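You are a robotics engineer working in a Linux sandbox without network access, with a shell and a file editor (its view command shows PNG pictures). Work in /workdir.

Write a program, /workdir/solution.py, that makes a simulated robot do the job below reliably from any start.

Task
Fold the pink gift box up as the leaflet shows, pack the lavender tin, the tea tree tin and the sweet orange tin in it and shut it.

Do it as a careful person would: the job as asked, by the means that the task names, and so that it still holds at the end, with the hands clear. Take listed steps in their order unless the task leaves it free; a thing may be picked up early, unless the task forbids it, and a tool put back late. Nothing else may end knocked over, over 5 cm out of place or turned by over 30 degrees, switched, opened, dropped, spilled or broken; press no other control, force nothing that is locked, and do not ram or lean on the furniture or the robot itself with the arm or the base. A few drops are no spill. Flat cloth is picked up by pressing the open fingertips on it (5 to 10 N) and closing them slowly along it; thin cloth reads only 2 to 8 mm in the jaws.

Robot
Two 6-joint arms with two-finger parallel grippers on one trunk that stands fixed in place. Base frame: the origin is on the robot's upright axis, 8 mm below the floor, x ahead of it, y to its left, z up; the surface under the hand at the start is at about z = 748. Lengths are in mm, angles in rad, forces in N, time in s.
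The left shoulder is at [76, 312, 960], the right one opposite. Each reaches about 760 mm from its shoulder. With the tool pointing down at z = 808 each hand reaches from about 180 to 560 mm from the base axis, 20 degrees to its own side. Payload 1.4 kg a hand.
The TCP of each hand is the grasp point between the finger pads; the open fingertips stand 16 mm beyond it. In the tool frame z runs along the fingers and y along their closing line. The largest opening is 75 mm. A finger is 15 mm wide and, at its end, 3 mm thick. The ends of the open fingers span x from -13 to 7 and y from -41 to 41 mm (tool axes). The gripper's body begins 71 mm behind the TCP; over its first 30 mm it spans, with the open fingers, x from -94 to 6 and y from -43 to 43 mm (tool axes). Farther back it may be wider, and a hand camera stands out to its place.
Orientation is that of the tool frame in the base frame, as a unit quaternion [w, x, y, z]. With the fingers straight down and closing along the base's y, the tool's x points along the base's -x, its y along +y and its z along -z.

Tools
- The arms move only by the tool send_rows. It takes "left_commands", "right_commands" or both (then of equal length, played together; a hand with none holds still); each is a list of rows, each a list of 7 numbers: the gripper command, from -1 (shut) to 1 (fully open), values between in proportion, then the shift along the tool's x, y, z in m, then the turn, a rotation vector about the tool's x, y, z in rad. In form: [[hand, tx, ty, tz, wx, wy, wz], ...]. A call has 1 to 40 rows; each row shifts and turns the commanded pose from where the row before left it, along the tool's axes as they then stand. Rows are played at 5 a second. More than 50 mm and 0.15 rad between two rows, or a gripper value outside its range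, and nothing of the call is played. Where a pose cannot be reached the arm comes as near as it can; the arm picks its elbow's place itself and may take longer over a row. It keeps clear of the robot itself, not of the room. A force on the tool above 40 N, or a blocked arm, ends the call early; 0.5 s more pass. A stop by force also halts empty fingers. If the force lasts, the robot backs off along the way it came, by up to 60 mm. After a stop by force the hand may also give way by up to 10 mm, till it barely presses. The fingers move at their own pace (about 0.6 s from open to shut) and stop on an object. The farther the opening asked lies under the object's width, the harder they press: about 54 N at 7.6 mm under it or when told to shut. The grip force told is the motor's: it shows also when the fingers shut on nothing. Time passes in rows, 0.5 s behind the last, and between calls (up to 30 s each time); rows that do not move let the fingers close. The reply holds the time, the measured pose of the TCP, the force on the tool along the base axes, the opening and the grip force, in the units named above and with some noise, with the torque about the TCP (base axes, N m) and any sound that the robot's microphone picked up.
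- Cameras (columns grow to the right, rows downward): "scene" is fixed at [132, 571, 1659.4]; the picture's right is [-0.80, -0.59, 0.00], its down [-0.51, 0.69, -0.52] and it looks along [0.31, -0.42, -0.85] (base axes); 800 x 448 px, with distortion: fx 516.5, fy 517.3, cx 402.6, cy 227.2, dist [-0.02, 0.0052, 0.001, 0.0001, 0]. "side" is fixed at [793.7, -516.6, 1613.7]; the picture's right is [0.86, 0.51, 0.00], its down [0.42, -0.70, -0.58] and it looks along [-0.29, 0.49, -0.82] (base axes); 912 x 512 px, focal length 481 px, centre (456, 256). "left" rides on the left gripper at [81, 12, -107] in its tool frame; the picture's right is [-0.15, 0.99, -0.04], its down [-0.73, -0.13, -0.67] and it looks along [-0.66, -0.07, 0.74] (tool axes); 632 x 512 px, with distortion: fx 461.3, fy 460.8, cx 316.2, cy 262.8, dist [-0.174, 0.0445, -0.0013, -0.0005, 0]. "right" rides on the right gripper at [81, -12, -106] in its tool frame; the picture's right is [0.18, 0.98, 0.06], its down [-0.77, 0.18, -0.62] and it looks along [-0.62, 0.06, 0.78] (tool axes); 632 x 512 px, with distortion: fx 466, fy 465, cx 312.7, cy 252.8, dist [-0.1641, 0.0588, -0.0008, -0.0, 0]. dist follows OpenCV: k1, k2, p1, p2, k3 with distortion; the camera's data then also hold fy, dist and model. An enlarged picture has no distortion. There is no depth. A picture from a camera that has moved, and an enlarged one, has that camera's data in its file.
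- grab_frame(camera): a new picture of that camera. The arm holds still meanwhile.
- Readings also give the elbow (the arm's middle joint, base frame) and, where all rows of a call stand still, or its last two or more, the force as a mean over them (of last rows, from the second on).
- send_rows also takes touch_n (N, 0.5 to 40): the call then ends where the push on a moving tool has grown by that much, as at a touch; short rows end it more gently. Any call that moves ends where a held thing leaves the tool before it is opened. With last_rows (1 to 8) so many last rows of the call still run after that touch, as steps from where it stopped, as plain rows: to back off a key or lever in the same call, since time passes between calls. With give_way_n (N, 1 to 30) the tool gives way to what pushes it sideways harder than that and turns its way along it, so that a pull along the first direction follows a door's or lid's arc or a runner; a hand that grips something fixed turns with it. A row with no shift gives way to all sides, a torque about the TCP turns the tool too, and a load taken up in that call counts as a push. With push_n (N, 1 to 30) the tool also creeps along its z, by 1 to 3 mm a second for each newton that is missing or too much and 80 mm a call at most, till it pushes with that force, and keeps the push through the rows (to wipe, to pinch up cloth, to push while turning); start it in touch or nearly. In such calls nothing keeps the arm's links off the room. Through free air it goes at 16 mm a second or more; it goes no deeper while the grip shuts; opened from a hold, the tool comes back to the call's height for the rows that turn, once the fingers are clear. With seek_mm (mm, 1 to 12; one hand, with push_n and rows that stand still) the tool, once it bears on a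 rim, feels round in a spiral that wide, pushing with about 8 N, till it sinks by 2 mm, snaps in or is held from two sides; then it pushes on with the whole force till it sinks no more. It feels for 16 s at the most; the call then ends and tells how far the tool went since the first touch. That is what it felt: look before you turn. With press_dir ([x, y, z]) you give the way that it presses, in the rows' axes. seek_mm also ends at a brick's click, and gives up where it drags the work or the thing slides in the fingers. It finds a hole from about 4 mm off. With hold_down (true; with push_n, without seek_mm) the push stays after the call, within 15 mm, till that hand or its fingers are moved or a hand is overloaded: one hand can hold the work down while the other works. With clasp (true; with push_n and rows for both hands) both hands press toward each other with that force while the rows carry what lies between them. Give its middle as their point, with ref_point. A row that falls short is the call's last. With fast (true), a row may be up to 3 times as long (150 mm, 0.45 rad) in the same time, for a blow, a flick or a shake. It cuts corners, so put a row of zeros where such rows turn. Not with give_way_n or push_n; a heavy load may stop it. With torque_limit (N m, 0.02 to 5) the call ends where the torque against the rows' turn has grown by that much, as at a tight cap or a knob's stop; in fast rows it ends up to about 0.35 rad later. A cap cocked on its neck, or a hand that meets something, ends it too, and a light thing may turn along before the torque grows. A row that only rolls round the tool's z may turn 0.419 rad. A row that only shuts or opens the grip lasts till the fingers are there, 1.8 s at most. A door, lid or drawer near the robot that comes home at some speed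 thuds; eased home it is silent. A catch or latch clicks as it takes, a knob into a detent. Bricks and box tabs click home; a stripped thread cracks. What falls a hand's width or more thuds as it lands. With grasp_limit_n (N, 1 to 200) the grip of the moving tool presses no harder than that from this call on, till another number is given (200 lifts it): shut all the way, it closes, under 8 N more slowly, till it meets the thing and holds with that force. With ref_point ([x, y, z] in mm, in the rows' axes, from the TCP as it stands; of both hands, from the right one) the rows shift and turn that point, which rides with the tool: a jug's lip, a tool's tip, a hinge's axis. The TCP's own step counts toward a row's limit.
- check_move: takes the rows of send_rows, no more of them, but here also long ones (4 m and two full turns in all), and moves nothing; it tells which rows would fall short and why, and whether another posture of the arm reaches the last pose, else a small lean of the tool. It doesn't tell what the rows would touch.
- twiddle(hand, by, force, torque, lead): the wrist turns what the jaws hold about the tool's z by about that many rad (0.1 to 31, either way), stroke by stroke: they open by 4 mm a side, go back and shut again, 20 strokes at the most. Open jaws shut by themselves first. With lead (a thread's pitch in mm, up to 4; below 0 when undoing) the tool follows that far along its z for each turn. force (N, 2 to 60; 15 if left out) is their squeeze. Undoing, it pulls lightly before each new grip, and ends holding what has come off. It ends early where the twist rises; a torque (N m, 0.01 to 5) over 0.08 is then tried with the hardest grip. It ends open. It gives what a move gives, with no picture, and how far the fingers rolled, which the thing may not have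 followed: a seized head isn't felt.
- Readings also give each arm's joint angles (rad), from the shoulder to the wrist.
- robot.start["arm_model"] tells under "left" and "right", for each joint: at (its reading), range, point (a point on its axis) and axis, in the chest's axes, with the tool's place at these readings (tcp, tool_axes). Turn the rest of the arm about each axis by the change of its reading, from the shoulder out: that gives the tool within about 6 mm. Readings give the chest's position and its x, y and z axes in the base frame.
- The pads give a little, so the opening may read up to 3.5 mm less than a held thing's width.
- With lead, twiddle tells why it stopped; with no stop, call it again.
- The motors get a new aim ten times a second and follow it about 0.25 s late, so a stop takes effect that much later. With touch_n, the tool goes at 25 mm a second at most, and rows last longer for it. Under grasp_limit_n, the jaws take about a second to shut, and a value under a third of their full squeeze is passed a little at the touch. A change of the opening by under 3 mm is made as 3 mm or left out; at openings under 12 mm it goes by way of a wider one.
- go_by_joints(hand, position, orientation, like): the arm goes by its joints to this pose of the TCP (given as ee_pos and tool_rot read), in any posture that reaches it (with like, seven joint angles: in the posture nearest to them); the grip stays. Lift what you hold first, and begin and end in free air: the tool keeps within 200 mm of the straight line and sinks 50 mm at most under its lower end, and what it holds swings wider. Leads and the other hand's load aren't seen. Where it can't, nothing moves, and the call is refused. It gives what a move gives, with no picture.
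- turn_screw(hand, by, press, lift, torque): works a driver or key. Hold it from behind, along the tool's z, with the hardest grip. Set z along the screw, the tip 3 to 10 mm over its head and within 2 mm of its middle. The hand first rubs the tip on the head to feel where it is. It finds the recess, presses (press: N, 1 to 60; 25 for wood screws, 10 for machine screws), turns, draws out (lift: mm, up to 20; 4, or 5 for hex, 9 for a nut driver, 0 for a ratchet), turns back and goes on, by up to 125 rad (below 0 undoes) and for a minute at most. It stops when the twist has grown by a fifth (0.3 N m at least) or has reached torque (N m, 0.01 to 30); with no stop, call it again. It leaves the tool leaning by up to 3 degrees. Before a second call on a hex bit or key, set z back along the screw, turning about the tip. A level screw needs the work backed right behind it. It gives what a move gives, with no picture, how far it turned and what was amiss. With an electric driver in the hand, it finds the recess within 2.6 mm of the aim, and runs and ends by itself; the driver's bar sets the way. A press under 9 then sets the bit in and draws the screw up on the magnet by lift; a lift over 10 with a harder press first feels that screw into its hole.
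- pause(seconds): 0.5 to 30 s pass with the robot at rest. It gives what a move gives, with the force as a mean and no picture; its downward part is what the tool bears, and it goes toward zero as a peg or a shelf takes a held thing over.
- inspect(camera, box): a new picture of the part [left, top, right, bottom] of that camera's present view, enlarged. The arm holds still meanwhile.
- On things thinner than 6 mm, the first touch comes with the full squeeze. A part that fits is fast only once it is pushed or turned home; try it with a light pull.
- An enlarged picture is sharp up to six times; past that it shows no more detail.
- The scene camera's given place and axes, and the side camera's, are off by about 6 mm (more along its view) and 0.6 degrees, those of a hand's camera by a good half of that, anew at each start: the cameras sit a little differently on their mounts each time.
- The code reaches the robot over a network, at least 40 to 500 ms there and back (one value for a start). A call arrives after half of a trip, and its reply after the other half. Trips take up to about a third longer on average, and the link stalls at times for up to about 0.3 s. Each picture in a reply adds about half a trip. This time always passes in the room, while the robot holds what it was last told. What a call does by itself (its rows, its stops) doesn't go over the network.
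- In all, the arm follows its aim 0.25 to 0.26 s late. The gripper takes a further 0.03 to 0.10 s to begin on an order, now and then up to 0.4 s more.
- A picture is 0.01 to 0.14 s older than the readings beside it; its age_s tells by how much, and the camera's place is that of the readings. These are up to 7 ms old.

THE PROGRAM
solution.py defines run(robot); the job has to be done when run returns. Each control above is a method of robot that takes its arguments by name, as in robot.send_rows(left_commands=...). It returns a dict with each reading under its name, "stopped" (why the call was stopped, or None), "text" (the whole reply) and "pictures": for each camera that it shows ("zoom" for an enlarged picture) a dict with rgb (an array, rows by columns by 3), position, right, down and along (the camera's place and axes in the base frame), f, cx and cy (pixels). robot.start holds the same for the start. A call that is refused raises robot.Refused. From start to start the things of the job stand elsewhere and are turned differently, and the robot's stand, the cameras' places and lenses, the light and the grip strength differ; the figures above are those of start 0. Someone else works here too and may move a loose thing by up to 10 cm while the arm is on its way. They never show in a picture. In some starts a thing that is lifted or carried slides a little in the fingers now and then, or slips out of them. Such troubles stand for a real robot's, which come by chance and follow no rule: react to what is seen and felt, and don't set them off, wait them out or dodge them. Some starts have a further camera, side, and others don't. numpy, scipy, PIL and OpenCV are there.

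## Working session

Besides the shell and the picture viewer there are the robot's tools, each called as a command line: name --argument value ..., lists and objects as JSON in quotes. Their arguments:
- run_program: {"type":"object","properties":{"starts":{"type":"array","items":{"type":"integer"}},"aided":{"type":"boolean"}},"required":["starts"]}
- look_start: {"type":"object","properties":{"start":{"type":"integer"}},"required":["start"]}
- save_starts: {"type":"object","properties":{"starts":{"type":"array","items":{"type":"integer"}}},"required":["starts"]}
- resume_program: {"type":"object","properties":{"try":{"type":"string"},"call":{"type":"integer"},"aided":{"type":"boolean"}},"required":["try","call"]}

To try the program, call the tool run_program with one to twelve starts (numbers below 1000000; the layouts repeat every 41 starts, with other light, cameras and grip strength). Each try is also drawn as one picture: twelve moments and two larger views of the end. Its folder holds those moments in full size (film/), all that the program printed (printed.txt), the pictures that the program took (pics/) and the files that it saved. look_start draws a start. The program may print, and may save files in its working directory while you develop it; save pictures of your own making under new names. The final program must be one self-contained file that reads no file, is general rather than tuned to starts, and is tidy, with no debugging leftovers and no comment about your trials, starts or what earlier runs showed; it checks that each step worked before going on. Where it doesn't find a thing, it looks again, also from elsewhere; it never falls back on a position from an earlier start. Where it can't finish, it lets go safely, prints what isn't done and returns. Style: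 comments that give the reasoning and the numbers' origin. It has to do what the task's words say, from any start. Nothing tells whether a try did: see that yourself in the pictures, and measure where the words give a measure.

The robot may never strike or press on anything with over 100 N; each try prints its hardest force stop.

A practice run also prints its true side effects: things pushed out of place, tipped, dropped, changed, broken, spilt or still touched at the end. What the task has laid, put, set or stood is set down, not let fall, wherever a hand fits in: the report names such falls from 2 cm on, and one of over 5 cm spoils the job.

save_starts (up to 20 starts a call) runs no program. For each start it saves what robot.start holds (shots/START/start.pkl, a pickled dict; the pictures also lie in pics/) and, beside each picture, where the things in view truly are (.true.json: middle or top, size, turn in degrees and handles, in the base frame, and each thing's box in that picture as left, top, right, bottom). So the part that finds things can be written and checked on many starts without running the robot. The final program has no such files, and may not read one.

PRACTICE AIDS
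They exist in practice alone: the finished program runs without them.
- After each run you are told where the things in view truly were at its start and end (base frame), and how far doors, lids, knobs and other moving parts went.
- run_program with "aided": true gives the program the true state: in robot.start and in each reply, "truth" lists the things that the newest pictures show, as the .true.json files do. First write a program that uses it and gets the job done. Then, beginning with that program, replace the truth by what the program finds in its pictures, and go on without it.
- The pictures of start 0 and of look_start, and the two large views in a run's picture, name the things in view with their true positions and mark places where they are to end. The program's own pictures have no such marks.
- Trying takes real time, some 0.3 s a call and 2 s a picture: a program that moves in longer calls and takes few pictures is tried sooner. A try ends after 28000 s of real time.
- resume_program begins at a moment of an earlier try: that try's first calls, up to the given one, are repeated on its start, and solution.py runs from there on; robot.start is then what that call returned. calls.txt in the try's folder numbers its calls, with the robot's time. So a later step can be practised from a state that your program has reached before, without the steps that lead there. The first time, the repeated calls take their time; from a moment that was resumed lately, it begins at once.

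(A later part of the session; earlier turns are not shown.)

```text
truly, parts that move: pink gift box right side turns from 90 (shut) to 0 (open) degrees: 0 at the start, 0 to 153.3 on the way, 90 at the end; pink gift box right back ear turns from 90 (shut) to 0 (open) degrees: 0 at the start, -45.7 to 137.3 on the way, 89.4 at the end; pink gift box back wall turns from 90 (shut) to 0 (open) degrees: -0 at the start, -1.9 to 90.6 on the way, 87.3 at the end; pink gift box right front ear turns from 90 (shut) to 0 (open) degrees: -0 at the start, -45.3 to 147.4 on the way, 89.6 at the end; pink gift box front wall turns from 90 (shut) to 0 (open) degrees: -0 at the start, -2.4 to 90.8 on the way, 89.4 at the end; pink gift box wall top turns from 90 (shut) to 0 (open) degrees: -0 at the start, -0.1 to 97.3 on the way, 89.7 at the end; pink gift box right lid wing turns from 90 (shut) to 0 (open) degrees: 0 at the start, 0 to 159.8 on the way, 92.8 at the end; pink gift box lid turns from 90 (shut) to 0 (open) degrees: -0 at the start, -0.1 to 92.8 on the way, 92.5 at the end
The box is folded, packed and shut.

start 1035: the program ran to its end; ended at 2495 s after 1503 calls; force stops 0; side effects: none; picture: runs/115_start1035/film.png
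truly, at the start (base frame, mm): pink gift box middle [368.0, -157.0, 740.0], turned 180.0 degrees; lavender tin middle [528.0, 209.0, 752.0], turned 75.0 degrees; pink gift box inside top [368.0, -159.0, 742.0], turned 180.0 degrees; tea tree tin middle [413.0, 94.0, 752.0], turned -90.0 degrees; sweet orange tin middle [462.0, 143.0, 752.0], turned 144.0 degrees; pink gift box back wall middle [367.0, -243.0, 740.0], turned to -0.0 degrees (shut 90.0, open 0.0); pink gift box front wall middle [368.0, -71.0, 740.0], turned to -0.0 degrees (shut 90.0, open 0.0); pink gift box right side middle [247.0, -157.0, 740.0], turned to 0.0 degrees (shut 90.0, open 0.0); pink gift box wall top middle [368.0, -44.0, 740.0], turned to -0.0 degrees (shut 90.0, open 0.0); pink gift box left side middle [488.0, -157.0, 740.0], turned to 0.0 degrees (shut 90.0, open 0.0); pink gift box right back ear middle [247.0, -242.0, 740.0], turned to 0.0 degrees (shut 90.0, open 0.0); pink gift box right front ear middle [247.0, -69.0, 740.0], turned to -0.0 degrees (shut 90.0, open 0.0); pink gift box inner wall middle [368.0, -17.0, 740.0], turned to -0.0 degrees (shut 90.0, open 0.0); pink gift box left back ear middle [488.0, -242.0, 740.0], turned to 0.0 degrees (shut 90.0, open 0.0); pink gift box left front ear middle [488.0, -70.0, 740.0], turned to -0.0 degrees (shut 90.0, open 0.0); pink gift box lid middle [367.0, -323.0, 740.0], turned to -0.0 degrees (shut 90.0, open 0.0)
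truly, at the end (base frame, mm): pink gift box middle [384.0, -135.0, 740.0], turned 178.0 degrees; lavender tin middle [442.0, -140.0, 750.0], turned 62.0 degrees; pink gift box inside top [384.0, -137.0, 742.0], turned 178.0 degrees; tea tree tin middle [328.0, -136.0, 750.0], turned -179.0 degrees; sweet orange tin middle [385.0, -138.0, 750.0], turned 97.0 degrees; pink gift box right back ear middle [312.0, -191.0, 764.0], turned to 89.4 degrees (shut 90.0, open 0.0); pink gift box back wall middle [381.0, -198.0, 764.0], turned to 87.4 degrees (shut 90.0, open 0.0); pink gift box lid middle [383.0, -142.0, 787.0], turned to 93.9 degrees (shut 90.0, open 0.0); pink gift box left back ear middle [451.0, -196.0, 764.0], turned to 89.4 degrees (shut 90.0, open 0.0); pink gift box right lid wing middle [292.0, -137.0, 769.0], turned to 91.4 degrees (shut 90.0, open 0.0); pink gift box right side middle [287.0, -132.0, 764.0], turned to 90.2 degrees (shut 90.0, open 0.0); pink gift box left lid wing middle [474.0, -143.0, 769.0], turned to 93.0 degrees (shut 90.0, open 0.0); pink gift box left side middle [480.0, -139.0, 764.0], turned to 90.1 degrees (shut 90.0, open 0.0); pink gift box wall top middle [386.0, -77.0, 788.0], turned to 87.7 degrees (shut 90.0, open 0.0); pink gift box lid flap middle [385.0, -85.0, 766.0], turned to 85.8 degrees (shut 90.0, open 0.0); pink gift box right front ear middle [319.0, -74.0, 764.0], turned to 89.6 degrees (shut 90.0, open 0.0)
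truly, parts that move: pink gift box back wall turns from 90 (shut) to 0 (open) degrees: -0 at the start, -0.6 to 90.5 on the way, 87.4 at the end; pink gift box front wall turns from 90 (shut) to 0 (open) degrees: -0 at the start, -2.6 to 90.7 on the way, 89.4 at the end; pink gift box right side turns from 90 (shut) to 0 (open) degrees: 0 at the start, 0 to 162.3 on the way, 90.2 at the end; pink gift box wall top turns from 90 (shut) to 0 (open) degrees: -0 at the start, -0.1 to 97.6 on the way, 87.7 at the end; pink gift box left side turns from 90 (shut) to 0 (open) degrees: 0 at the start, 0 to 153.2 on the way, 90.1 at the end; pink gift box right back ear turns from 90 (shut) to 0 (open) degrees: 0 at the start, -77.6 to 156.6 on the way, 89.4 at the end; pink gift box right front ear turns from 90 (shut) to 0 (open) degrees: -0 at the start, -77.2 to 146.6 on the way, 89.6 at the end; pink gift box inner wall turns from 90 (shut) to 0 (open) degrees: -0 at the start, -0 to 110.2 on the way, 91.5 at the end
Backing off: the lavender tin is not where it was
Backing off: the lavender tin is not where it was
The box is folded, packed and shut.

start 1039: the program ran to its end; ended at 2172 s after 1407 calls; force stops 0; side effects: none; picture: runs/115_start1039/film.png
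truly, at the start (base frame, mm): pink gift box middle [466.0, -81.0, 746.0], turned 174.0 degrees; lavender tin middle [451.0, 225.0, 758.0], turned 103.0 degrees; pink gift box inside top [466.0, -83.0, 748.0], turned 174.0 degrees; tea tree tin middle [495.0, 178.0, 758.0], turned 8.0 degrees; sweet orange tin middle [377.0, 261.0, 758.0], turned 35.0 degrees; pink gift box right back ear middle [337.0, -154.0, 746.0], turned to 0.0 degrees (shut 90.0, open 0.0); pink gift box right side middle [346.0, -69.0, 746.0], turned to 0.0 degrees (shut 90.0, open 0.0); pink gift box right lid wing middle [340.0, -239.0, 746.0], turned to 0.0 degrees (shut 90.0, open 0.0); pink gift box right front ear middle [354.0, 18.0, 746.0], turned to -0.0 degrees (shut 90.0, open 0.0); pink gift box back wall middle [457.0, -166.0, 746.0], turned to -0.0 degrees (shut 90.0, open 0.0); tin tray middle [447.0, 236.0, 750.0], turned -128.0 degrees; pink gift box lid middle [449.0, -247.0, 746.0], turned to -0.0 degrees (shut 90.0, open 0.0); pink gift box front wall middle [474.0, 4.0, 746.0], turned to -0.0 degrees (shut 90.0, open 0.0); pink gift box wall top middle [477.0, 32.0, 746.0], turned to -0.0 degrees (shut 90.0, open 0.0); pink gift box inner wall middle [479.0, 58.0, 746.0], turned to -0.0 degrees (shut 90.0, open 0.0); pink gift box lid flap middle [442.0, -322.0, 746.0], turned to 0.0 degrees (shut 90.0, open 0.0)
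truly, at the end (base frame, mm): pink gift box middle [415.0, -76.0, 746.0], turned 178.0 degrees; lavender tin middle [472.0, -80.0, 756.0], turned -15.0 degrees; pink gift box inside top [415.0, -78.0, 748.0], turned 178.0 degrees; tea tree tin middle [360.0, -77.0, 756.0], turned 122.0 degrees; sweet orange tin middle [414.0, -78.0, 756.0], turned 145.0 degrees; tin tray middle [447.0, 236.0, 750.0], turned -128.0 degrees; pink gift box right back ear middle [343.0, -132.0, 770.0], turned to 89.4 degrees (shut 90.0, open 0.0); pink gift box back wall middle [413.0, -139.0, 770.0], turned to 87.1 degrees (shut 90.0, open 0.0); pink gift box right lid wing middle [324.0, -77.0, 780.0], turned to 91.8 degrees (shut 90.0, open 0.0); pink gift box lid middle [415.0, -84.0, 797.0], turned to 89.7 degrees (shut 90.0, open 0.0); pink gift box left back ear middle [483.0, -137.0, 770.0], turned to 89.4 degrees (shut 90.0, open 0.0); pink gift box right side middle [318.0, -73.0, 770.0], turned to 89.3 degrees (shut 90.0, open 0.0); pink gift box left lid wing middle [507.0, -83.0, 780.0], turned to 91.0 degrees (shut 90.0, open 0.0); pink gift box left side middle [512.0, -79.0, 770.0], turned to 89.3 degrees (shut 90.0, open 0.0); pink gift box lid flap middle [417.0, -26.0, 781.0], turned to 89.4 degrees (shut 90.0, open 0.0); pink gift box wall top middle [417.0, -18.0, 794.0], turned to 86.5 degrees (shut 90.0, open 0.0)
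truly, parts that move: pink gift box right back ear turns from 90 (shut) to 0 (open) degrees: 0 at the start, -32.1 to 138.5 on the way, 89.4 at the end; pink gift box right side turns from 90 (shut) to 0 (open) degrees: 0 at the start, 0 to 149.6 on the way, 89.3 at the end; pink gift box right lid wing turns from 90 (shut) to 0 (open) degrees: 0 at the start, 0 to 157.7 on the way, 91.8 at the end; pink gift box right front ear turns from 90 (shut) to 0 (open) degrees: -0 at the start, -31.6 to 138.6 on the way, 89.6 at the end; pink gift box back wall turns from 90 (shut) to 0 (open) degrees: -0 at the start, -0.3 to 90.5 on the way, 87.1 at the end; pink gift box lid turns from 90 (shut) to 0 (open) degrees: -0 at the start, -0.1 to 90.9 on the way, 89.7 at the end; pink gift box front wall turns from 90 (shut) to 0 (open) degrees: -0 at the start, -3.5 to 90.6 on the way, 89.4 at the end; pink gift box wall top turns from 90 (shut) to 0 (open) degrees: -0 at the start, -0 to 98 on the way, 86.5 at the end
The box is folded, packed and shut.

start 1042: the program ran to its end; ended at 2833 s after 1797 calls; force stops 0; side effects: none; picture: runs/115_start1042/film.png
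truly, at the start (base frame, mm): pink gift box middle [326.0, -320.0, 736.0], turned 171.0 degrees; lavender tin middle [373.0, 65.0, 748.0], turned 163.0 degrees; pink gift box inside top [325.0, -321.0, 737.0], turned 171.0 degrees; tea tree tin middle [367.0, 0.0, 748.0], turned -166.0 degrees; sweet orange tin middle [325.0, -93.0, 748.0], turned 43.0 degrees; tin tray middle [357.0, 8.0, 740.0], turned -14.0 degrees; pink gift box back wall middle [312.0, -404.0, 736.0], turned to -0.0 degrees (shut 90.0, open 0.0); pink gift box front wall middle [340.0, -235.0, 736.0], turned to -0.0 degrees (shut 90.0, open 0.0); pink gift box right side middle [207.0, -300.0, 736.0], turned to 0.0 degrees (shut 90.0, open 0.0); pink gift box wall top middle [344.0, -208.0, 736.0], turned to -0.0 degrees (shut 90.0, open 0.0); pink gift box right back ear middle [193.0, -384.0, 736.0], turned to 0.0 degrees (shut 90.0, open 0.0); pink gift box left side middle [445.0, -339.0, 736.0], turned to 0.0 degrees (shut 90.0, open 0.0); pink gift box left back ear middle [431.0, -423.0, 736.0], turned to 0.0 degrees (shut 90.0, open 0.0); pink gift box right front ear middle [221.0, -214.0, 736.0], turned to -0.0 degrees (shut 90.0, open 0.0); pink gift box inner wall middle [348.0, -182.0, 736.0], turned to -0.0 degrees (shut 90.0, open 0.0); pink gift box lid middle [299.0, -484.0, 736.0], turned to -0.0 degrees (shut 90.0, open 0.0)
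truly, at the end (base frame, mm): pink gift box middle [390.0, -224.0, 736.0], turned 163.0 degrees; lavender tin middle [447.0, -244.0, 746.0], turned 85.0 degrees; pink gift box inside top [389.0, -225.0, 737.0], turned 163.0 degrees; tea tree tin middle [335.0, -213.0, 746.0], turned -139.0 degrees; sweet orange tin middle [391.0, -229.0, 746.0], turned -67.0 degrees; pink gift box back wall middle [372.0, -284.0, 760.0], turned to 87.2 degrees (shut 90.0, open 0.0); pink gift box right back ear middle [307.0, -260.0, 760.0], turned to 89.4 degrees (shut 90.0, open 0.0); pink gift box lid middle [388.0, -231.0, 785.0], turned to 91.4 degrees (shut 90.0, open 0.0); pink gift box left back ear middle [440.0, -300.0, 760.0], turned to 89.4 degrees (shut 90.0, open 0.0); pink gift box right lid wing middle [300.0, -201.0, 768.0], turned to 89.5 degrees (shut 90.0, open 0.0); pink gift box right side middle [297.0, -196.0, 760.0], turned to 90.1 degrees (shut 90.0, open 0.0); pink gift box left lid wing middle [477.0, -254.0, 768.0], turned to 90.1 degrees (shut 90.0, open 0.0); pink gift box wall top middle [407.0, -167.0, 784.0], turned to 89.0 degrees (shut 90.0, open 0.0); pink gift box left side middle [483.0, -251.0, 760.0], turned to 89.3 degrees (shut 90.0, open 0.0); pink gift box lid flap middle [404.0, -175.0, 767.0], turned to 88.0 degrees (shut 90.0, open 0.0); pink gift box inner wall middle [406.0, -171.0, 760.0], turned to 90.1 degrees (shut 90.0, open 0.0)
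truly, parts that move: pink gift box back wall turns from 90 (shut) to 0 (open) degrees: -0 at the start, -0.3 to 90.6 on the way, 87.2 at the end; pink gift box front wall turns from 90 (shut) to 0 (open) degrees: -0 at the start, -1.6 to 90.8 on the way, 89.4 at the end; pink gift box right side turns from 90 (shut) to 0 (open) degrees: 0 at the start, 0 to 149.2 on the way, 90.1 at the end; pink gift box wall top turns from 90 (shut) to 0 (open) degrees: -0 at the start, -0.1 to 98.8 on the way, 89 at the end; pink gift box right back ear turns from 90 (shut) to 0 (open) degrees: 0 at the start, -31.2 to 156.9 on the way, 89.4 at the end; pink gift box left side turns from 90 (shut) to 0 (open) degrees: 0 at the start, 0 to 144.8 on the way, 89.3 at the end; pink gift box left back ear turns from 90 (shut) to 0 (open) degrees: 0 at the start, -19.2 to 139 on the way, 89.4 at the end; pink gift box right front ear turns from 90 (shut) to 0 (open) degrees: -0 at the start, -30.7 to 138.4 on the way, 89.6 at the end
Backing off: right hand would fall short: row 12, 13, 14, 15, 16, 17, 18, 19, 20, 21, 22, 23 (row 12: the arm would meet the robot's body; short by 6.0 mm and 0.122 rad; no clear posture reaches the last pose from here)
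Backing off: left hand would fall short: row 18, 19, 20 (row 18: the arm would meet the other arm; short by 21.0 mm and 0.035 rad; no clear posture reaches the last pose from here; it does with the tool turned by [-0.349, -0.087, -0.367] rad about the base axes)
Backing off: stopped in row 5 (right hand): the held thing left the tool; the commanded pose is now the measured one
Backing off: the flap stands on the front wall
The box is folded, packed and shut.

start 1045: the program ran to its end; ended at 2658 s after 1410 calls; force stops 0; side effects: none; picture: runs/115_start1045/film.png
truly, at the start (base frame, mm): pink gift box middle [395.0, -108.0, 739.0], turned 175.0 degrees; lavender tin middle [416.0, 236.0, 751.0], turned 44.0 degrees; pink gift box inside top [395.0, -109.0, 741.0], turned 175.0 degrees; tea tree tin middle [514.0, 205.0, 751.0], turned -15.0 degrees; sweet orange tin middle [614.0, 202.0, 751.0], turned -115.0 degrees; pink gift box right side middle [275.0, -96.0, 739.0], turned to 0.0 degrees (shut 90.0, open 0.0); pink gift box right front ear middle [284.0, -9.0, 739.0], turned to -0.0 degrees (shut 90.0, open 0.0); pink gift box front wall middle [403.0, -22.0, 739.0], turned to -0.0 degrees (shut 90.0, open 0.0); pink gift box wall top middle [406.0, 5.0, 739.0], turned to -0.0 degrees (shut 90.0, open 0.0); pink gift box right back ear middle [267.0, -181.0, 739.0], turned to 0.0 degrees (shut 90.0, open 0.0); pink gift box inner wall middle [408.0, 32.0, 739.0], turned to -0.0 degrees (shut 90.0, open 0.0); pink gift box back wall middle [387.0, -193.0, 739.0], turned to -0.0 degrees (shut 90.0, open 0.0); pink gift box left side middle [515.0, -119.0, 739.0], turned to 0.0 degrees (shut 90.0, open 0.0); pink gift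 box right lid wing middle [270.0, -266.0, 739.0], turned to 0.0 degrees (shut 90.0, open 0.0); pink gift box left front ear middle [523.0, -32.0, 739.0], turned to -0.0 degrees (shut 90.0, open 0.0); pink gift box lid middle [380.0, -273.0, 739.0], turned to -0.0 degrees (shut 90.0, open 0.0)
truly, at the end (base frame, mm): pink gift box middle [381.0, -75.0, 739.0], turned 178.0 degrees; lavender tin middle [440.0, -82.0, 749.0], turned -67.0 degrees; pink gift box inside top [381.0, -76.0, 741.0], turned 178.0 degrees; tea tree tin middle [325.0, -76.0, 749.0], turned 93.0 degrees; sweet orange tin middle [387.0, -76.0, 749.0], turned -124.0 degrees; pink gift box right back ear middle [310.0, -131.0, 763.0], turned to 89.4 degrees (shut 90.0, open 0.0); pink gift box back wall middle [379.0, -137.0, 763.0], turned to 87.2 degrees (shut 90.0, open 0.0); tin tray middle [520.0, 226.0, 743.0], turned 86.0 degrees; pink gift box left back ear middle [449.0, -135.0, 763.0], turned to 89.4 degrees (shut 90.0, open 0.0); pink gift box lid middle [381.0, -82.0, 789.0], turned to 90.9 degrees (shut 90.0, open 0.0); pink gift box right lid wing middle [289.0, -76.0, 771.0], turned to 90.9 degrees (shut 90.0, open 0.0); pink gift box right side middle [284.0, -72.0, 763.0], turned to 90.1 degrees (shut 90.0, open 0.0); pink gift box left lid wing middle [472.0, -81.0, 771.0], turned to 91.6 degrees (shut 90.0, open 0.0); pink gift box left side middle [477.0, -77.0, 763.0], turned to 89.3 degrees (shut 90.0, open 0.0); pink gift box wall top middle [382.0, -16.0, 787.0], turned to 86.0 degrees (shut 90.0, open 0.0); pink gift box lid flap middle [382.0, -24.0, 771.0], turned to 88.4 degrees (shut 90.0, open 0.0)
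truly, parts that move: pink gift box right side turns from 90 (shut) to 0 (open) degrees: 0 at the start, 0 to 154 on the way, 90.1 at the end; pink gift box right front ear turns from 90 (shut) to 0 (open) degrees: -0 at the start, -47.8 to 147.5 on the way, 89.6 at the end; pink gift box front wall turns from 90 (shut) to 0 (open) degrees: -0 at the start, -2.6 to 90.6 on the way, 89.4 at the end; pink gift box wall top turns from 90 (shut) to 0 (open) degrees: -0 at the start, -0.1 to 97.8 on the way, 86 at the end; pink gift box right back ear turns from 90 (shut) to 0 (open) degrees: 0 at the start, -48.1 to 147.1 on the way, 89.4 at the end; pink gift box inner wall turns from 90 (shut) to 0 (open) degrees: -0 at the start, -0 to 110 on the way, 93.1 at the end; pink gift box back wall turns from 90 (shut) to 0 (open) degrees: -0 at the start, -1.9 to 90.6 on the way, 87.2 at the end; pink gift box left side turns from 90 (shut) to 0 (open) degrees: 0 at the start, 0 to 150.5 on the way, 89.3 at the end
The box is folded, packed and shut.

start 1049: the program ran to its end; ended at 2213 s after 1407 calls; force stops 0; side effects: none; picture: runs/115_start1049/film.png
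truly, at the start (base frame, mm): pink gift box middle [441.0, -138.0, 744.0], turned 173.0 degrees; lavender tin middle [414.0, 180.0, 756.0], turned -53.0 degrees; pink gift box inside top [441.0, -139.0, 745.0], turned 173.0 degrees; tea tree tin middle [491.0, 149.0, 756.0], turned -17.0 degrees; sweet orange tin middle [354.0, 228.0, 756.0], turned -83.0 degrees; pink gift box right side middle [321.0, -122.0, 744.0], turned to 0.0 degrees (shut 90.0, open 0.0); pink gift box right front ear middle [333.0, -36.0, 744.0], turned to -0.0 degrees (shut 90.0, open 0.0); pink gift box right back ear middle [311.0, -207.0, 744.0], turned to 0.0 degrees (shut 90.0, open 0.0); pink gift box front wall middle [452.0, -52.0, 744.0], turned to -0.0 degrees (shut 90.0, open 0.0); pink gift box wall top middle [455.0, -25.0, 744.0], turned to -0.0 degrees (shut 90.0, open 0.0); pink gift box inner wall middle [459.0, 1.0, 744.0], turned to -0.0 degrees (shut 90.0, open 0.0); pink gift box back wall middle [430.0, -223.0, 744.0], turned to -0.0 degrees (shut 90.0, open 0.0); pink gift box right lid wing middle [311.0, -291.0, 744.0], turned to 0.0 degrees (shut 90.0, open 0.0); tin tray middle [422.0, 176.0, 748.0], turned 62.0 degrees; pink gift box lid middle [420.0, -303.0, 744.0], turned to -0.0 degrees (shut 90.0, open 0.0); pink gift box left side middle [561.0, -153.0, 744.0], turned to 0.0 degrees (shut 90.0, open 0.0)
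truly, at the end (base frame, mm): pink gift box middle [392.0, -55.0, 744.0], turned 174.0 degrees; lavender tin middle [449.0, -63.0, 754.0], turned 12.0 degrees; pink gift box inside top [392.0, -57.0, 745.0], turned 174.0 degrees; tea tree tin middle [334.0, -52.0, 754.0], turned 101.0 degrees; sweet orange tin middle [391.0, -59.0, 754.0], turned 18.0 degrees; tin tray middle [422.0, 176.0, 748.0], turned 62.0 degrees; pink gift box right back ear middle [317.0, -106.0, 768.0], turned to 89.4 degrees (shut 90.0, open 0.0); pink gift box back wall middle [386.0, -117.0, 768.0], turned to 87.3 degrees (shut 90.0, open 0.0); pink gift box left back ear middle [455.0, -120.0, 768.0], turned to 89.4 degrees (shut 90.0, open 0.0); pink gift box lid middle [391.0, -62.0, 793.0], turned to 91.6 degrees (shut 90.0, open 0.0); pink gift box right lid wing middle [300.0, -50.0, 775.0], turned to 90.2 degrees (shut 90.0, open 0.0); pink gift box right side middle [296.0, -46.0, 768.0], turned to 90.3 degrees (shut 90.0, open 0.0); pink gift box left lid wing middle [482.0, -68.0, 775.0], turned to 91.6 degrees (shut 90.0, open 0.0); pink gift box left side middle [488.0, -65.0, 768.0], turned to 89.8 degrees (shut 90.0, open 0.0); pink gift box right front ear middle [331.0, 10.0, 768.0], turned to 89.6 degrees (shut 90.0, open 0.0); pink gift box wall top middle [398.0, 3.0, 792.0], turned to 87.9 degrees (shut 90.0, open 0.0)
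truly, parts that move: pink gift box right side turns from 90 (shut) to 0 (open) degrees: 0 at the start, 0 to 156.8 on the way, 90.3 at the end; pink gift box right front ear turns from 90 (shut) to 0 (open) degrees: -0 at the start, -56.7 to 147.5 on the way, 89.6 at the end; pink gift box right back ear turns from 90 (shut) to 0 (open) degrees: 0 at the start, -57 to 136.8 on the way, 89.4 at the end; pink gift box front wall turns from 90 (shut) to 0 (open) degrees: -0 at the start, -2.4 to 90.5 on the way, 89.4 at the end; pink gift box wall top turns from 90 (shut) to 0 (open) degrees: -0 at the start, -0 to 98.3 on the way, 87.9 at the end; pink gift box inner wall turns from 90 (shut) to 0 (open) degrees: -0 at the start, -0 to 109.7 on the way, 91.3 at the end; pink gift box back wall turns from 90 (shut) to 0 (open) degrees: -0 at the start, -2.3 to 90.6 on the way, 87.3 at the end; pink gift box right lid wing turns from 90 (shut) to 0 (open) degrees: 0 at the start, 0 to 154.8 on the way, 90.2 at the end
Backing off: the lavender tin is not where it was
The box is folded, packed and shut.

start 1052: the program ran to its end; ended at 2042 s after 1346 calls; force stops 0; side effects: none; picture: runs/115_start1052/film.png
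truly, at the start (base frame, mm): pink gift box middle [502.0, -124.0, 732.0], turned 148.0 degrees; lavender tin middle [388.0, 259.0, 744.0], turned 135.0 degrees; pink gift box inside top [501.0, -126.0, 733.0], turned 148.0 degrees; tea tree tin middle [444.0, 197.0, 744.0], turned 144.0 degrees; sweet orange tin middle [526.0, 112.0, 744.0], turned 67.0 degrees; pink gift box right back ear middle [354.0, -134.0, 732.0], turned to 0.0 degrees (shut 90.0, open 0.0); pink gift box right side middle [399.0, -61.0, 732.0], turned to 0.0 degrees (shut 90.0, open 0.0); tin tray middle [465.0, 188.0, 736.0], turned -133.0 degrees; pink gift box right lid wing middle [320.0, -211.0, 732.0], turned to 0.0 degrees (shut 90.0, open 0.0); pink gift box right front ear middle [445.0, 13.0, 732.0], turned to -0.0 degrees (shut 90.0, open 0.0); pink gift box back wall middle [457.0, -197.0, 732.0], turned to -0.0 degrees (shut 90.0, open 0.0); pink gift box lid middle [414.0, -266.0, 732.0], turned to -0.0 degrees (shut 90.0, open 0.0); pink gift box front wall middle [547.0, -51.0, 732.0], turned to -0.0 degrees (shut 90.0, open 0.0); pink gift box wall top middle [561.0, -28.0, 732.0], turned to -0.0 degrees (shut 90.0, open 0.0); pink gift box inner wall middle [575.0, -5.0, 732.0], turned to -0.0 degrees (shut 90.0, open 0.0); pink gift box lid flap middle [375.0, -331.0, 732.0], turned to 0.0 degrees (shut 90.0, open 0.0)
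truly, at the end (base frame, mm): pink gift box middle [382.0, -104.0, 732.0], turned 178.0 degrees; lavender tin middle [439.0, -110.0, 742.0], turned 178.0 degrees; pink gift box inside top [382.0, -105.0, 733.0], turned 178.0 degrees; tea tree tin middle [324.0, -105.0, 742.0], turned -108.0 degrees; sweet orange tin middle [379.0, -108.0, 742.0], turned 7.0 degrees; pink gift box right back ear middle [310.0, -159.0, 756.0], turned to 89.4 degrees (shut 90.0, open 0.0); pink gift box back wall middle [379.0, -166.0, 756.0], turned to 87.4 degrees (shut 90.0, open 0.0); pink gift box left back ear middle [449.0, -165.0, 756.0], turned to 89.4 degrees (shut 90.0, open 0.0); pink gift box lid middle [382.0, -111.0, 779.0], turned to 92.8 degrees (shut 90.0, open 0.0); pink gift box right lid wing middle [290.0, -104.0, 762.0], turned to 90.3 degrees (shut 90.0, open 0.0); tin tray middle [465.0, 188.0, 736.0], turned -133.0 degrees; pink gift box right side middle [285.0, -100.0, 756.0], turned to 89.7 degrees (shut 90.0, open 0.0); pink gift box left lid wing middle [473.0, -112.0, 762.0], turned to 93.0 degrees (shut 90.0, open 0.0); pink gift box left side middle [478.0, -108.0, 756.0], turned to 90.0 degrees (shut 90.0, open 0.0); pink gift box wall top middle [384.0, -45.0, 780.0], turned to 87.0 degrees (shut 90.0, open 0.0); pink gift box lid flap middle [384.0, -53.0, 760.0], turned to 86.8 degrees (shut 90.0, open 0.0)
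truly, parts that move: pink gift box right back ear turns from 90 (shut) to 0 (open) degrees: 0 at the start, -36.1 to 137.5 on the way, 89.4 at the end; pink gift box right side turns from 90 (shut) to 0 (open) degrees: 0 at the start, 0 to 150.6 on the way, 89.7 at the end; pink gift box right lid wing turns from 90 (shut) to 0 (open) degrees: 0 at the start, 0 to 155.7 on the way, 90.3 at the end; pink gift box right front ear turns from 90 (shut) to 0 (open) degrees: -0 at the start, -35.6 to 147.5 on the way, 89.6 at the end; pink gift box back wall turns from 90 (shut) to 0 (open) degrees: -0 at the start, -2 to 90.6 on the way, 87.4 at the end; pink gift box lid turns from 90 (shut) to 0 (open) degrees: -0 at the start, -0.1 to 93 on the way, 92.8 at the end; pink gift box front wall turns from 90 (shut) to 0 (open) degrees: -0 at the start, -2.5 to 90.6 on the way, 89.4 at the end; pink gift box wall top turns from 90 (shut) to 0 (open) degrees: -0 at the start, -0.1 to 97.7 on the way, 87 at the end
The box is folded, packed and shut.

start 1056: the program ran to its end; ended at 1990 s after 1272 calls; force stops 0; side effects: none; picture: runs/115_start1056/film.png
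truly, at the start (base frame, mm): pink gift box middle [457.0, -137.0, 745.0], turned 158.0 degrees; lavender tin middle [362.0, 190.0, 757.0], turned 51.0 degrees; pink gift box inside top [456.0, -139.0, 747.0], turned 158.0 degrees; tea tree tin middle [519.0, 239.0, 757.0], turned 47.0 degrees; sweet orange tin middle [445.0, 207.0, 757.0], turned -171.0 degrees; tin tray middle [446.0, 221.0, 749.0], turned -58.0 degrees; pink gift box right side middle [345.0, -93.0, 745.0], turned to 0.0 degrees (shut 90.0, open 0.0); pink gift box right back ear middle [313.0, -172.0, 745.0], turned to 0.0 degrees (shut 90.0, open 0.0); pink gift box right front ear middle [377.0, -12.0, 745.0], turned to -0.0 degrees (shut 90.0, open 0.0); pink gift box right lid wing middle [293.0, -254.0, 745.0], turned to 0.0 degrees (shut 90.0, open 0.0); pink gift box back wall middle [425.0, -217.0, 745.0], turned to -0.0 degrees (shut 90.0, open 0.0); pink gift box front wall middle [489.0, -58.0, 745.0], turned to -0.0 degrees (shut 90.0, open 0.0); pink gift box inner wall middle [509.0, -7.0, 745.0], turned to -0.0 degrees (shut 90.0, open 0.0); pink gift box wall top middle [499.0, -32.0, 745.0], turned to -0.0 degrees (shut 90.0, open 0.0); pink gift box lid middle [395.0, -292.0, 745.0], turned to -0.0 degrees (shut 90.0, open 0.0); pink gift box lid flap middle [367.0, -362.0, 745.0], turned to 0.0 degrees (shut 90.0, open 0.0)
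truly, at the end (base frame, mm): pink gift box middle [360.0, -72.0, 745.0], turned 178.0 degrees; lavender tin middle [418.0, -78.0, 755.0], turned 69.0 degrees; pink gift box inside top [360.0, -74.0, 747.0], turned 178.0 degrees; tea tree tin middle [302.0, -73.0, 755.0], turned 104.0 degrees; sweet orange tin middle [361.0, -76.0, 755.0], turned -59.0 degrees; tin tray middle [446.0, 221.0, 749.0], turned -58.0 degrees; pink gift box back wall middle [357.0, -135.0, 769.0], turned to 87.2 degrees (shut 90.0, open 0.0); pink gift box right back ear middle [288.0, -128.0, 769.0], turned to 89.4 degrees (shut 90.0, open 0.0); pink gift box left back ear middle [427.0, -133.0, 769.0], turned to 89.4 degrees (shut 90.0, open 0.0); pink gift box lid middle [360.0, -79.0, 795.0], turned to 91.2 degrees (shut 90.0, open 0.0); pink gift box right lid wing middle [268.0, -72.0, 777.0], turned to 91.5 degrees (shut 90.0, open 0.0); pink gift box right side middle [263.0, -68.0, 769.0], turned to 89.6 degrees (shut 90.0, open 0.0); pink gift box left lid wing middle [450.0, -79.0, 777.0], turned to 93.7 degrees (shut 90.0, open 0.0); pink gift box left side middle [456.0, -76.0, 769.0], turned to 89.6 degrees (shut 90.0, open 0.0); box leaflet middle [712.0, 370.0, 876.0], turned -78.0 degrees; pink gift box wall top middle [362.0, -13.0, 793.0], turned to 88.2 degrees (shut 90.0, open 0.0)
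truly, parts that move: pink gift box right side turns from 90 (shut) to 0 (open) degrees: 0 at the start, 0 to 150.9 on the way, 89.6 at the end; pink gift box right back ear turns from 90 (shut) to 0 (open) degrees: 0 at the start, -37.5 to 137.7 on the way, 89.4 at the end; pink gift box right front ear turns from 90 (shut) to 0 (open) degrees: -0 at the start, -37.1 to 157.7 on the way, 89.6 at the end; pink gift box right lid wing turns from 90 (shut) to 0 (open) degrees: 0 at the start, 0 to 157.6 on the way, 91.5 at the end; pink gift box back wall turns from 90 (shut) to 0 (open) degrees: -0 at the start, -0.7 to 90.6 on the way, 87.2 at the end; pink gift box front wall turns from 90 (shut) to 0 (open) degrees: -0 at the start, -2.5 to 90.6 on the way, 89.4 at the end; pink gift box inner wall turns from 90 (shut) to 0 (open) degrees: -0 at the start, -0 to 110 on the way, 90.9 at the end; pink gift box wall top turns from 90 (shut) to 0 (open) degrees: -0 at the start, -0.1 to 97 on the way, 88.2 at the end
The box is folded, packed and shut.

start 1059: the program ran to its end; ended at 2157 s after 1332 calls; force stops 0; side effects: none; picture: runs/115_start1059/film.png
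truly, at the start (base frame, mm): pink gift box middle [453.0, -36.0, 747.0], turned 172.0 degrees; lavender tin middle [447.0, 207.0, 759.0], turned 27.0 degrees; pink gift box inside top [453.0, -38.0, 748.0], turned 172.0 degrees; tea tree tin middle [361.0, 188.0, 759.0], turned -84.0 degrees; sweet orange tin middle [280.0, 176.0, 759.0], turned -78.0 degrees; tin tray middle [359.0, 211.0, 751.0], turned -82.0 degrees; pink gift box right back ear middle [322.0, -103.0, 747.0], turned to 0.0 degrees (shut 90.0, open 0.0); pink gift box right side middle [334.0, -19.0, 747.0], turned to 0.0 degrees (shut 90.0, open 0.0); pink gift box right lid wing middle [321.0, -188.0, 747.0], turned to 0.0 degrees (shut 90.0, open 0.0); pink gift box right front ear middle [346.0, 68.0, 747.0], turned to -0.0 degrees (shut 90.0, open 0.0); pink gift box back wall middle [441.0, -121.0, 747.0], turned to -0.0 degrees (shut 90.0, open 0.0); pink gift box inner wall middle [473.0, 103.0, 747.0], turned to -0.0 degrees (shut 90.0, open 0.0); pink gift box lid middle [429.0, -201.0, 747.0], turned to -0.0 degrees (shut 90.0, open 0.0); pink gift box front wall middle [465.0, 49.0, 747.0], turned to -0.0 degrees (shut 90.0, open 0.0); pink gift box wall top middle [469.0, 76.0, 747.0], turned to -0.0 degrees (shut 90.0, open 0.0); pink gift box lid flap middle [419.0, -276.0, 747.0], turned to 0.0 degrees (shut 90.0, open 0.0)
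truly, at the end (base frame, mm): pink gift box middle [370.0, -119.0, 747.0], turned 178.0 degrees; lavender tin middle [425.0, -125.0, 757.0], turned 31.0 degrees; pink gift box inside top [370.0, -121.0, 748.0], turned 178.0 degrees; tea tree tin middle [312.0, -122.0, 757.0], turned -19.0 degrees; sweet orange tin middle [369.0, -123.0, 757.0], turned -147.0 degrees; pink gift box right back ear middle [298.0, -175.0, 771.0], turned to 89.4 degrees (shut 90.0, open 0.0); tin tray middle [359.0, 211.0, 751.0], turned -82.0 degrees; pink gift box back wall middle [368.0, -182.0, 771.0], turned to 87.2 degrees (shut 90.0, open 0.0); pink gift box left back ear middle [437.0, -180.0, 771.0], turned to 89.4 degrees (shut 90.0, open 0.0); pink gift box lid middle [369.0, -126.0, 797.0], turned to 90.7 degrees (shut 90.0, open 0.0); pink gift box right lid wing middle [277.0, -120.0, 779.0], turned to 90.0 degrees (shut 90.0, open 0.0); pink gift box right side middle [273.0, -116.0, 771.0], turned to 90.0 degrees (shut 90.0, open 0.0); pink gift box left lid wing middle [462.0, -126.0, 779.0], turned to 89.2 degrees (shut 90.0, open 0.0); pink gift box left side middle [466.0, -122.0, 771.0], turned to 89.3 degrees (shut 90.0, open 0.0); pink gift box wall top middle [371.0, -60.0, 795.0], turned to 87.5 degrees (shut 90.0, open 0.0); pink gift box lid flap middle [371.0, -69.0, 779.0], turned to 88.6 degrees (shut 90.0, open 0.0)
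truly, parts that move: pink gift box right back ear turns from 90 (shut) to 0 (open) degrees: 0 at the start, -45.3 to 137.1 on the way, 89.4 at the end; pink gift box right side turns from 90 (shut) to 0 (open) degrees: 0 at the start, 0 to 153.2 on the way, 90 at the end; pink gift box right lid wing turns from 90 (shut) to 0 (open) degrees: 0 at the start, 0 to 155.2 on the way, 90 at the end; pink gift box right front ear turns from 90 (shut) to 0 (open) degrees: -0 at the start, -44.9 to 138.2 on the way, 89.6 at the end; pink gift box back wall turns from 90 (shut) to 0 (open) degrees: -0 at the start, -0.3 to 90.5 on the way, 87.2 at the end; pink gift box inner wall turns from 90 (shut) to 0 (open) degrees: -0 at the start, -0 to 110.4 on the way, 91.6 at the end; pink gift box lid turns from 90 (shut) to 0 (open) degrees: -0 at the start, -0.2 to 91 on the way, 90.7 at the end; pink gift box front wall turns from 90 (shut) to 0 (open) degrees: -0 at the start, -4.2 to 90.6 on the way, 89.4 at the end
The box is folded, packed and shut.

start 1063: the program ran to its end; ended at 2229 s after 1335 calls; force stops 0; side effects: none; picture: runs/115_start1063/film.png
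truly, at the start (base frame, mm): pink gift box middle [372.0, -172.0, 744.0], turned 148.0 degrees; lavender tin middle [366.0, 161.0, 756.0], turned -74.0 degrees; pink gift box inside top [371.0, -174.0, 746.0], turned 148.0 degrees; tea tree tin middle [507.0, 210.0, 756.0], turned -35.0 degrees; sweet orange tin middle [436.0, 178.0, 756.0], turned 1.0 degrees; pink gift box back wall middle [327.0, -245.0, 744.0], turned to -0.0 degrees (shut 90.0, open 0.0); pink gift box right side middle [270.0, -108.0, 744.0], turned to 0.0 degrees (shut 90.0, open 0.0); pink gift box front wall middle [418.0, -100.0, 744.0], turned to -0.0 degrees (shut 90.0, open 0.0); pink gift box right back ear middle [225.0, -180.0, 744.0], turned to 0.0 degrees (shut 90.0, open 0.0); tin tray middle [440.0, 167.0, 748.0], turned 105.0 degrees; pink gift box wall top middle [433.0, -77.0, 744.0], turned to -0.0 degrees (shut 90.0, open 0.0); pink gift box left side middle [474.0, -237.0, 744.0], turned to 0.0 degrees (shut 90.0, open 0.0); pink gift box lid middle [284.0, -313.0, 744.0], turned to -0.0 degrees (shut 90.0, open 0.0); pink gift box left back ear middle [429.0, -309.0, 744.0], turned to 0.0 degrees (shut 90.0, open 0.0); pink gift box right front ear middle [317.0, -34.0, 744.0], turned to -0.0 degrees (shut 90.0, open 0.0); pink gift box inner wall middle [447.0, -54.0, 744.0], turned to -0.0 degrees (shut 90.0, open 0.0)
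truly, at the end (base frame, mm): pink gift box middle [386.0, -75.0, 744.0], turned 177.0 degrees; lavender tin middle [443.0, -82.0, 754.0], turned -122.0 degrees; pink gift box inside top [386.0, -76.0, 746.0], turned 177.0 degrees; tea tree tin middle [328.0, -75.0, 754.0], turned 57.0 degrees; sweet orange tin middle [386.0, -76.0, 754.0], turned -30.0 degrees; pink gift box right back ear middle [314.0, -130.0, 768.0], turned to 89.4 degrees (shut 90.0, open 0.0); pink gift box back wall middle [383.0, -137.0, 769.0], turned to 87.2 degrees (shut 90.0, open 0.0); tin tray middle [440.0, 167.0, 748.0], turned 105.0 degrees; pink gift box left back ear middle [452.0, -136.0, 768.0], turned to 89.4 degrees (shut 90.0, open 0.0); pink gift box lid middle [386.0, -82.0, 794.0], turned to 90.8 degrees (shut 90.0, open 0.0); pink gift box right lid wing middle [294.0, -74.0, 777.0], turned to 90.4 degrees (shut 90.0, open 0.0); pink gift box right side middle [290.0, -70.0, 769.0], turned to 90.0 degrees (shut 90.0, open 0.0); pink gift box left lid wing middle [477.0, -83.0, 777.0], turned to 92.0 degrees (shut 90.0, open 0.0); pink gift box left side middle [482.0, -79.0, 769.0], turned to 90.2 degrees (shut 90.0, open 0.0); box leaflet middle [692.0, 271.0, 876.0], turned -83.0 degrees; pink gift box wall top middle [389.0, -16.0, 793.0], turned to 87.4 degrees (shut 90.0, open 0.0)
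truly, parts that move: pink gift box back wall turns from 90 (shut) to 0 (open) degrees: -0 at the start, -0.7 to 90.6 on the way, 87.2 at the end; pink gift box right side turns from 90 (shut) to 0 (open) degrees: 0 at the start, 0 to 153 on the way, 90 at the end; pink gift box front wall turns from 90 (shut) to 0 (open) degrees: -0 at the start, -2.6 to 90.7 on the way, 89.4 at the end; pink gift box right back ear turns from 90 (shut) to 0 (open) degrees: 0 at the start, -46.4 to 137.3 on the way, 89.4 at the end; pink gift box wall top turns from 90 (shut) to 0 (open) degrees: -0 at the start, -0.1 to 98 on the way, 87.4 at the end; pink gift box left side turns from 90 (shut) to 0 (open) degrees: 0 at the start, 0 to 152.6 on the way, 90.2 at the end; pink gift box lid turns from 90 (shut) to 0 (open) degrees: -0 at the start, -0.1 to 91.1 on the way, 90.8 at the end; pink gift box left back ear turns from 90 (shut) to 0 (open) degrees: 0 at the start, -43.5 to 137.6 on the way, 89.4 at the end
Backing off: the lavender tin is not where it was
The box is folded, packed and shut.
```

```bash
cd /workdir && cat dev/ends.py && python3 dev/ends.py 115 && ls runs/115_start1042 && grep -n -i "left the tool" runs/115_start1042/calls.txt | cut -c1-300; cat runs/115_start1042/printed.txt | cut -c1-200
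```

```text
import sys,glob,re
from PIL import Image, ImageDraw
runs=sorted(glob.glob(f'/workdir/runs/{sys.argv[1]}_*')); W=Image.new('RGB',(4*360,3*292))
for k,r in enumerate(runs):
    fs=sorted([f for f in glob.glob(r+'/pics/*') if re.search(r'(left|right)\.(png|jpg)$',f)],key=lambda f:int(re.search(r'/(\d+)_[a-z]+\.',f)[1]))
    i=Image.open(fs[-1]).convert('RGB').resize((360,292)); ImageDraw.Draw(i).text((4,4),r.split('_')[-1]+' '+fs[-1].split('/')[-1],fill=(255,255,0)); W.paste(i,(k%4*360,k//4*292))
W.save('/workdir/pics/w.png')
calls.txt
film
film.png
pics
printed.txt
solution.py
Backing off: right hand would fall short: row 12, 13, 14, 15, 16, 17, 18, 19, 20, 21, 22, 23 (row 12: the arm would meet the robot's body; short by 6.0 mm and 0.122 rad; no clear posture reaches the l
Backing off: left hand would fall short: row 18, 19, 20 (row 18: the arm would meet the other arm; short by 21.0 mm and 0.035 rad; no clear posture reaches the last pose from here; it does with the to
Backing off: stopped in row 5 (right hand): the held thing left the tool; the commanded pose is now the measured one
Backing off: the flap stands on the front wall
The box is folded, packed and shut.
```

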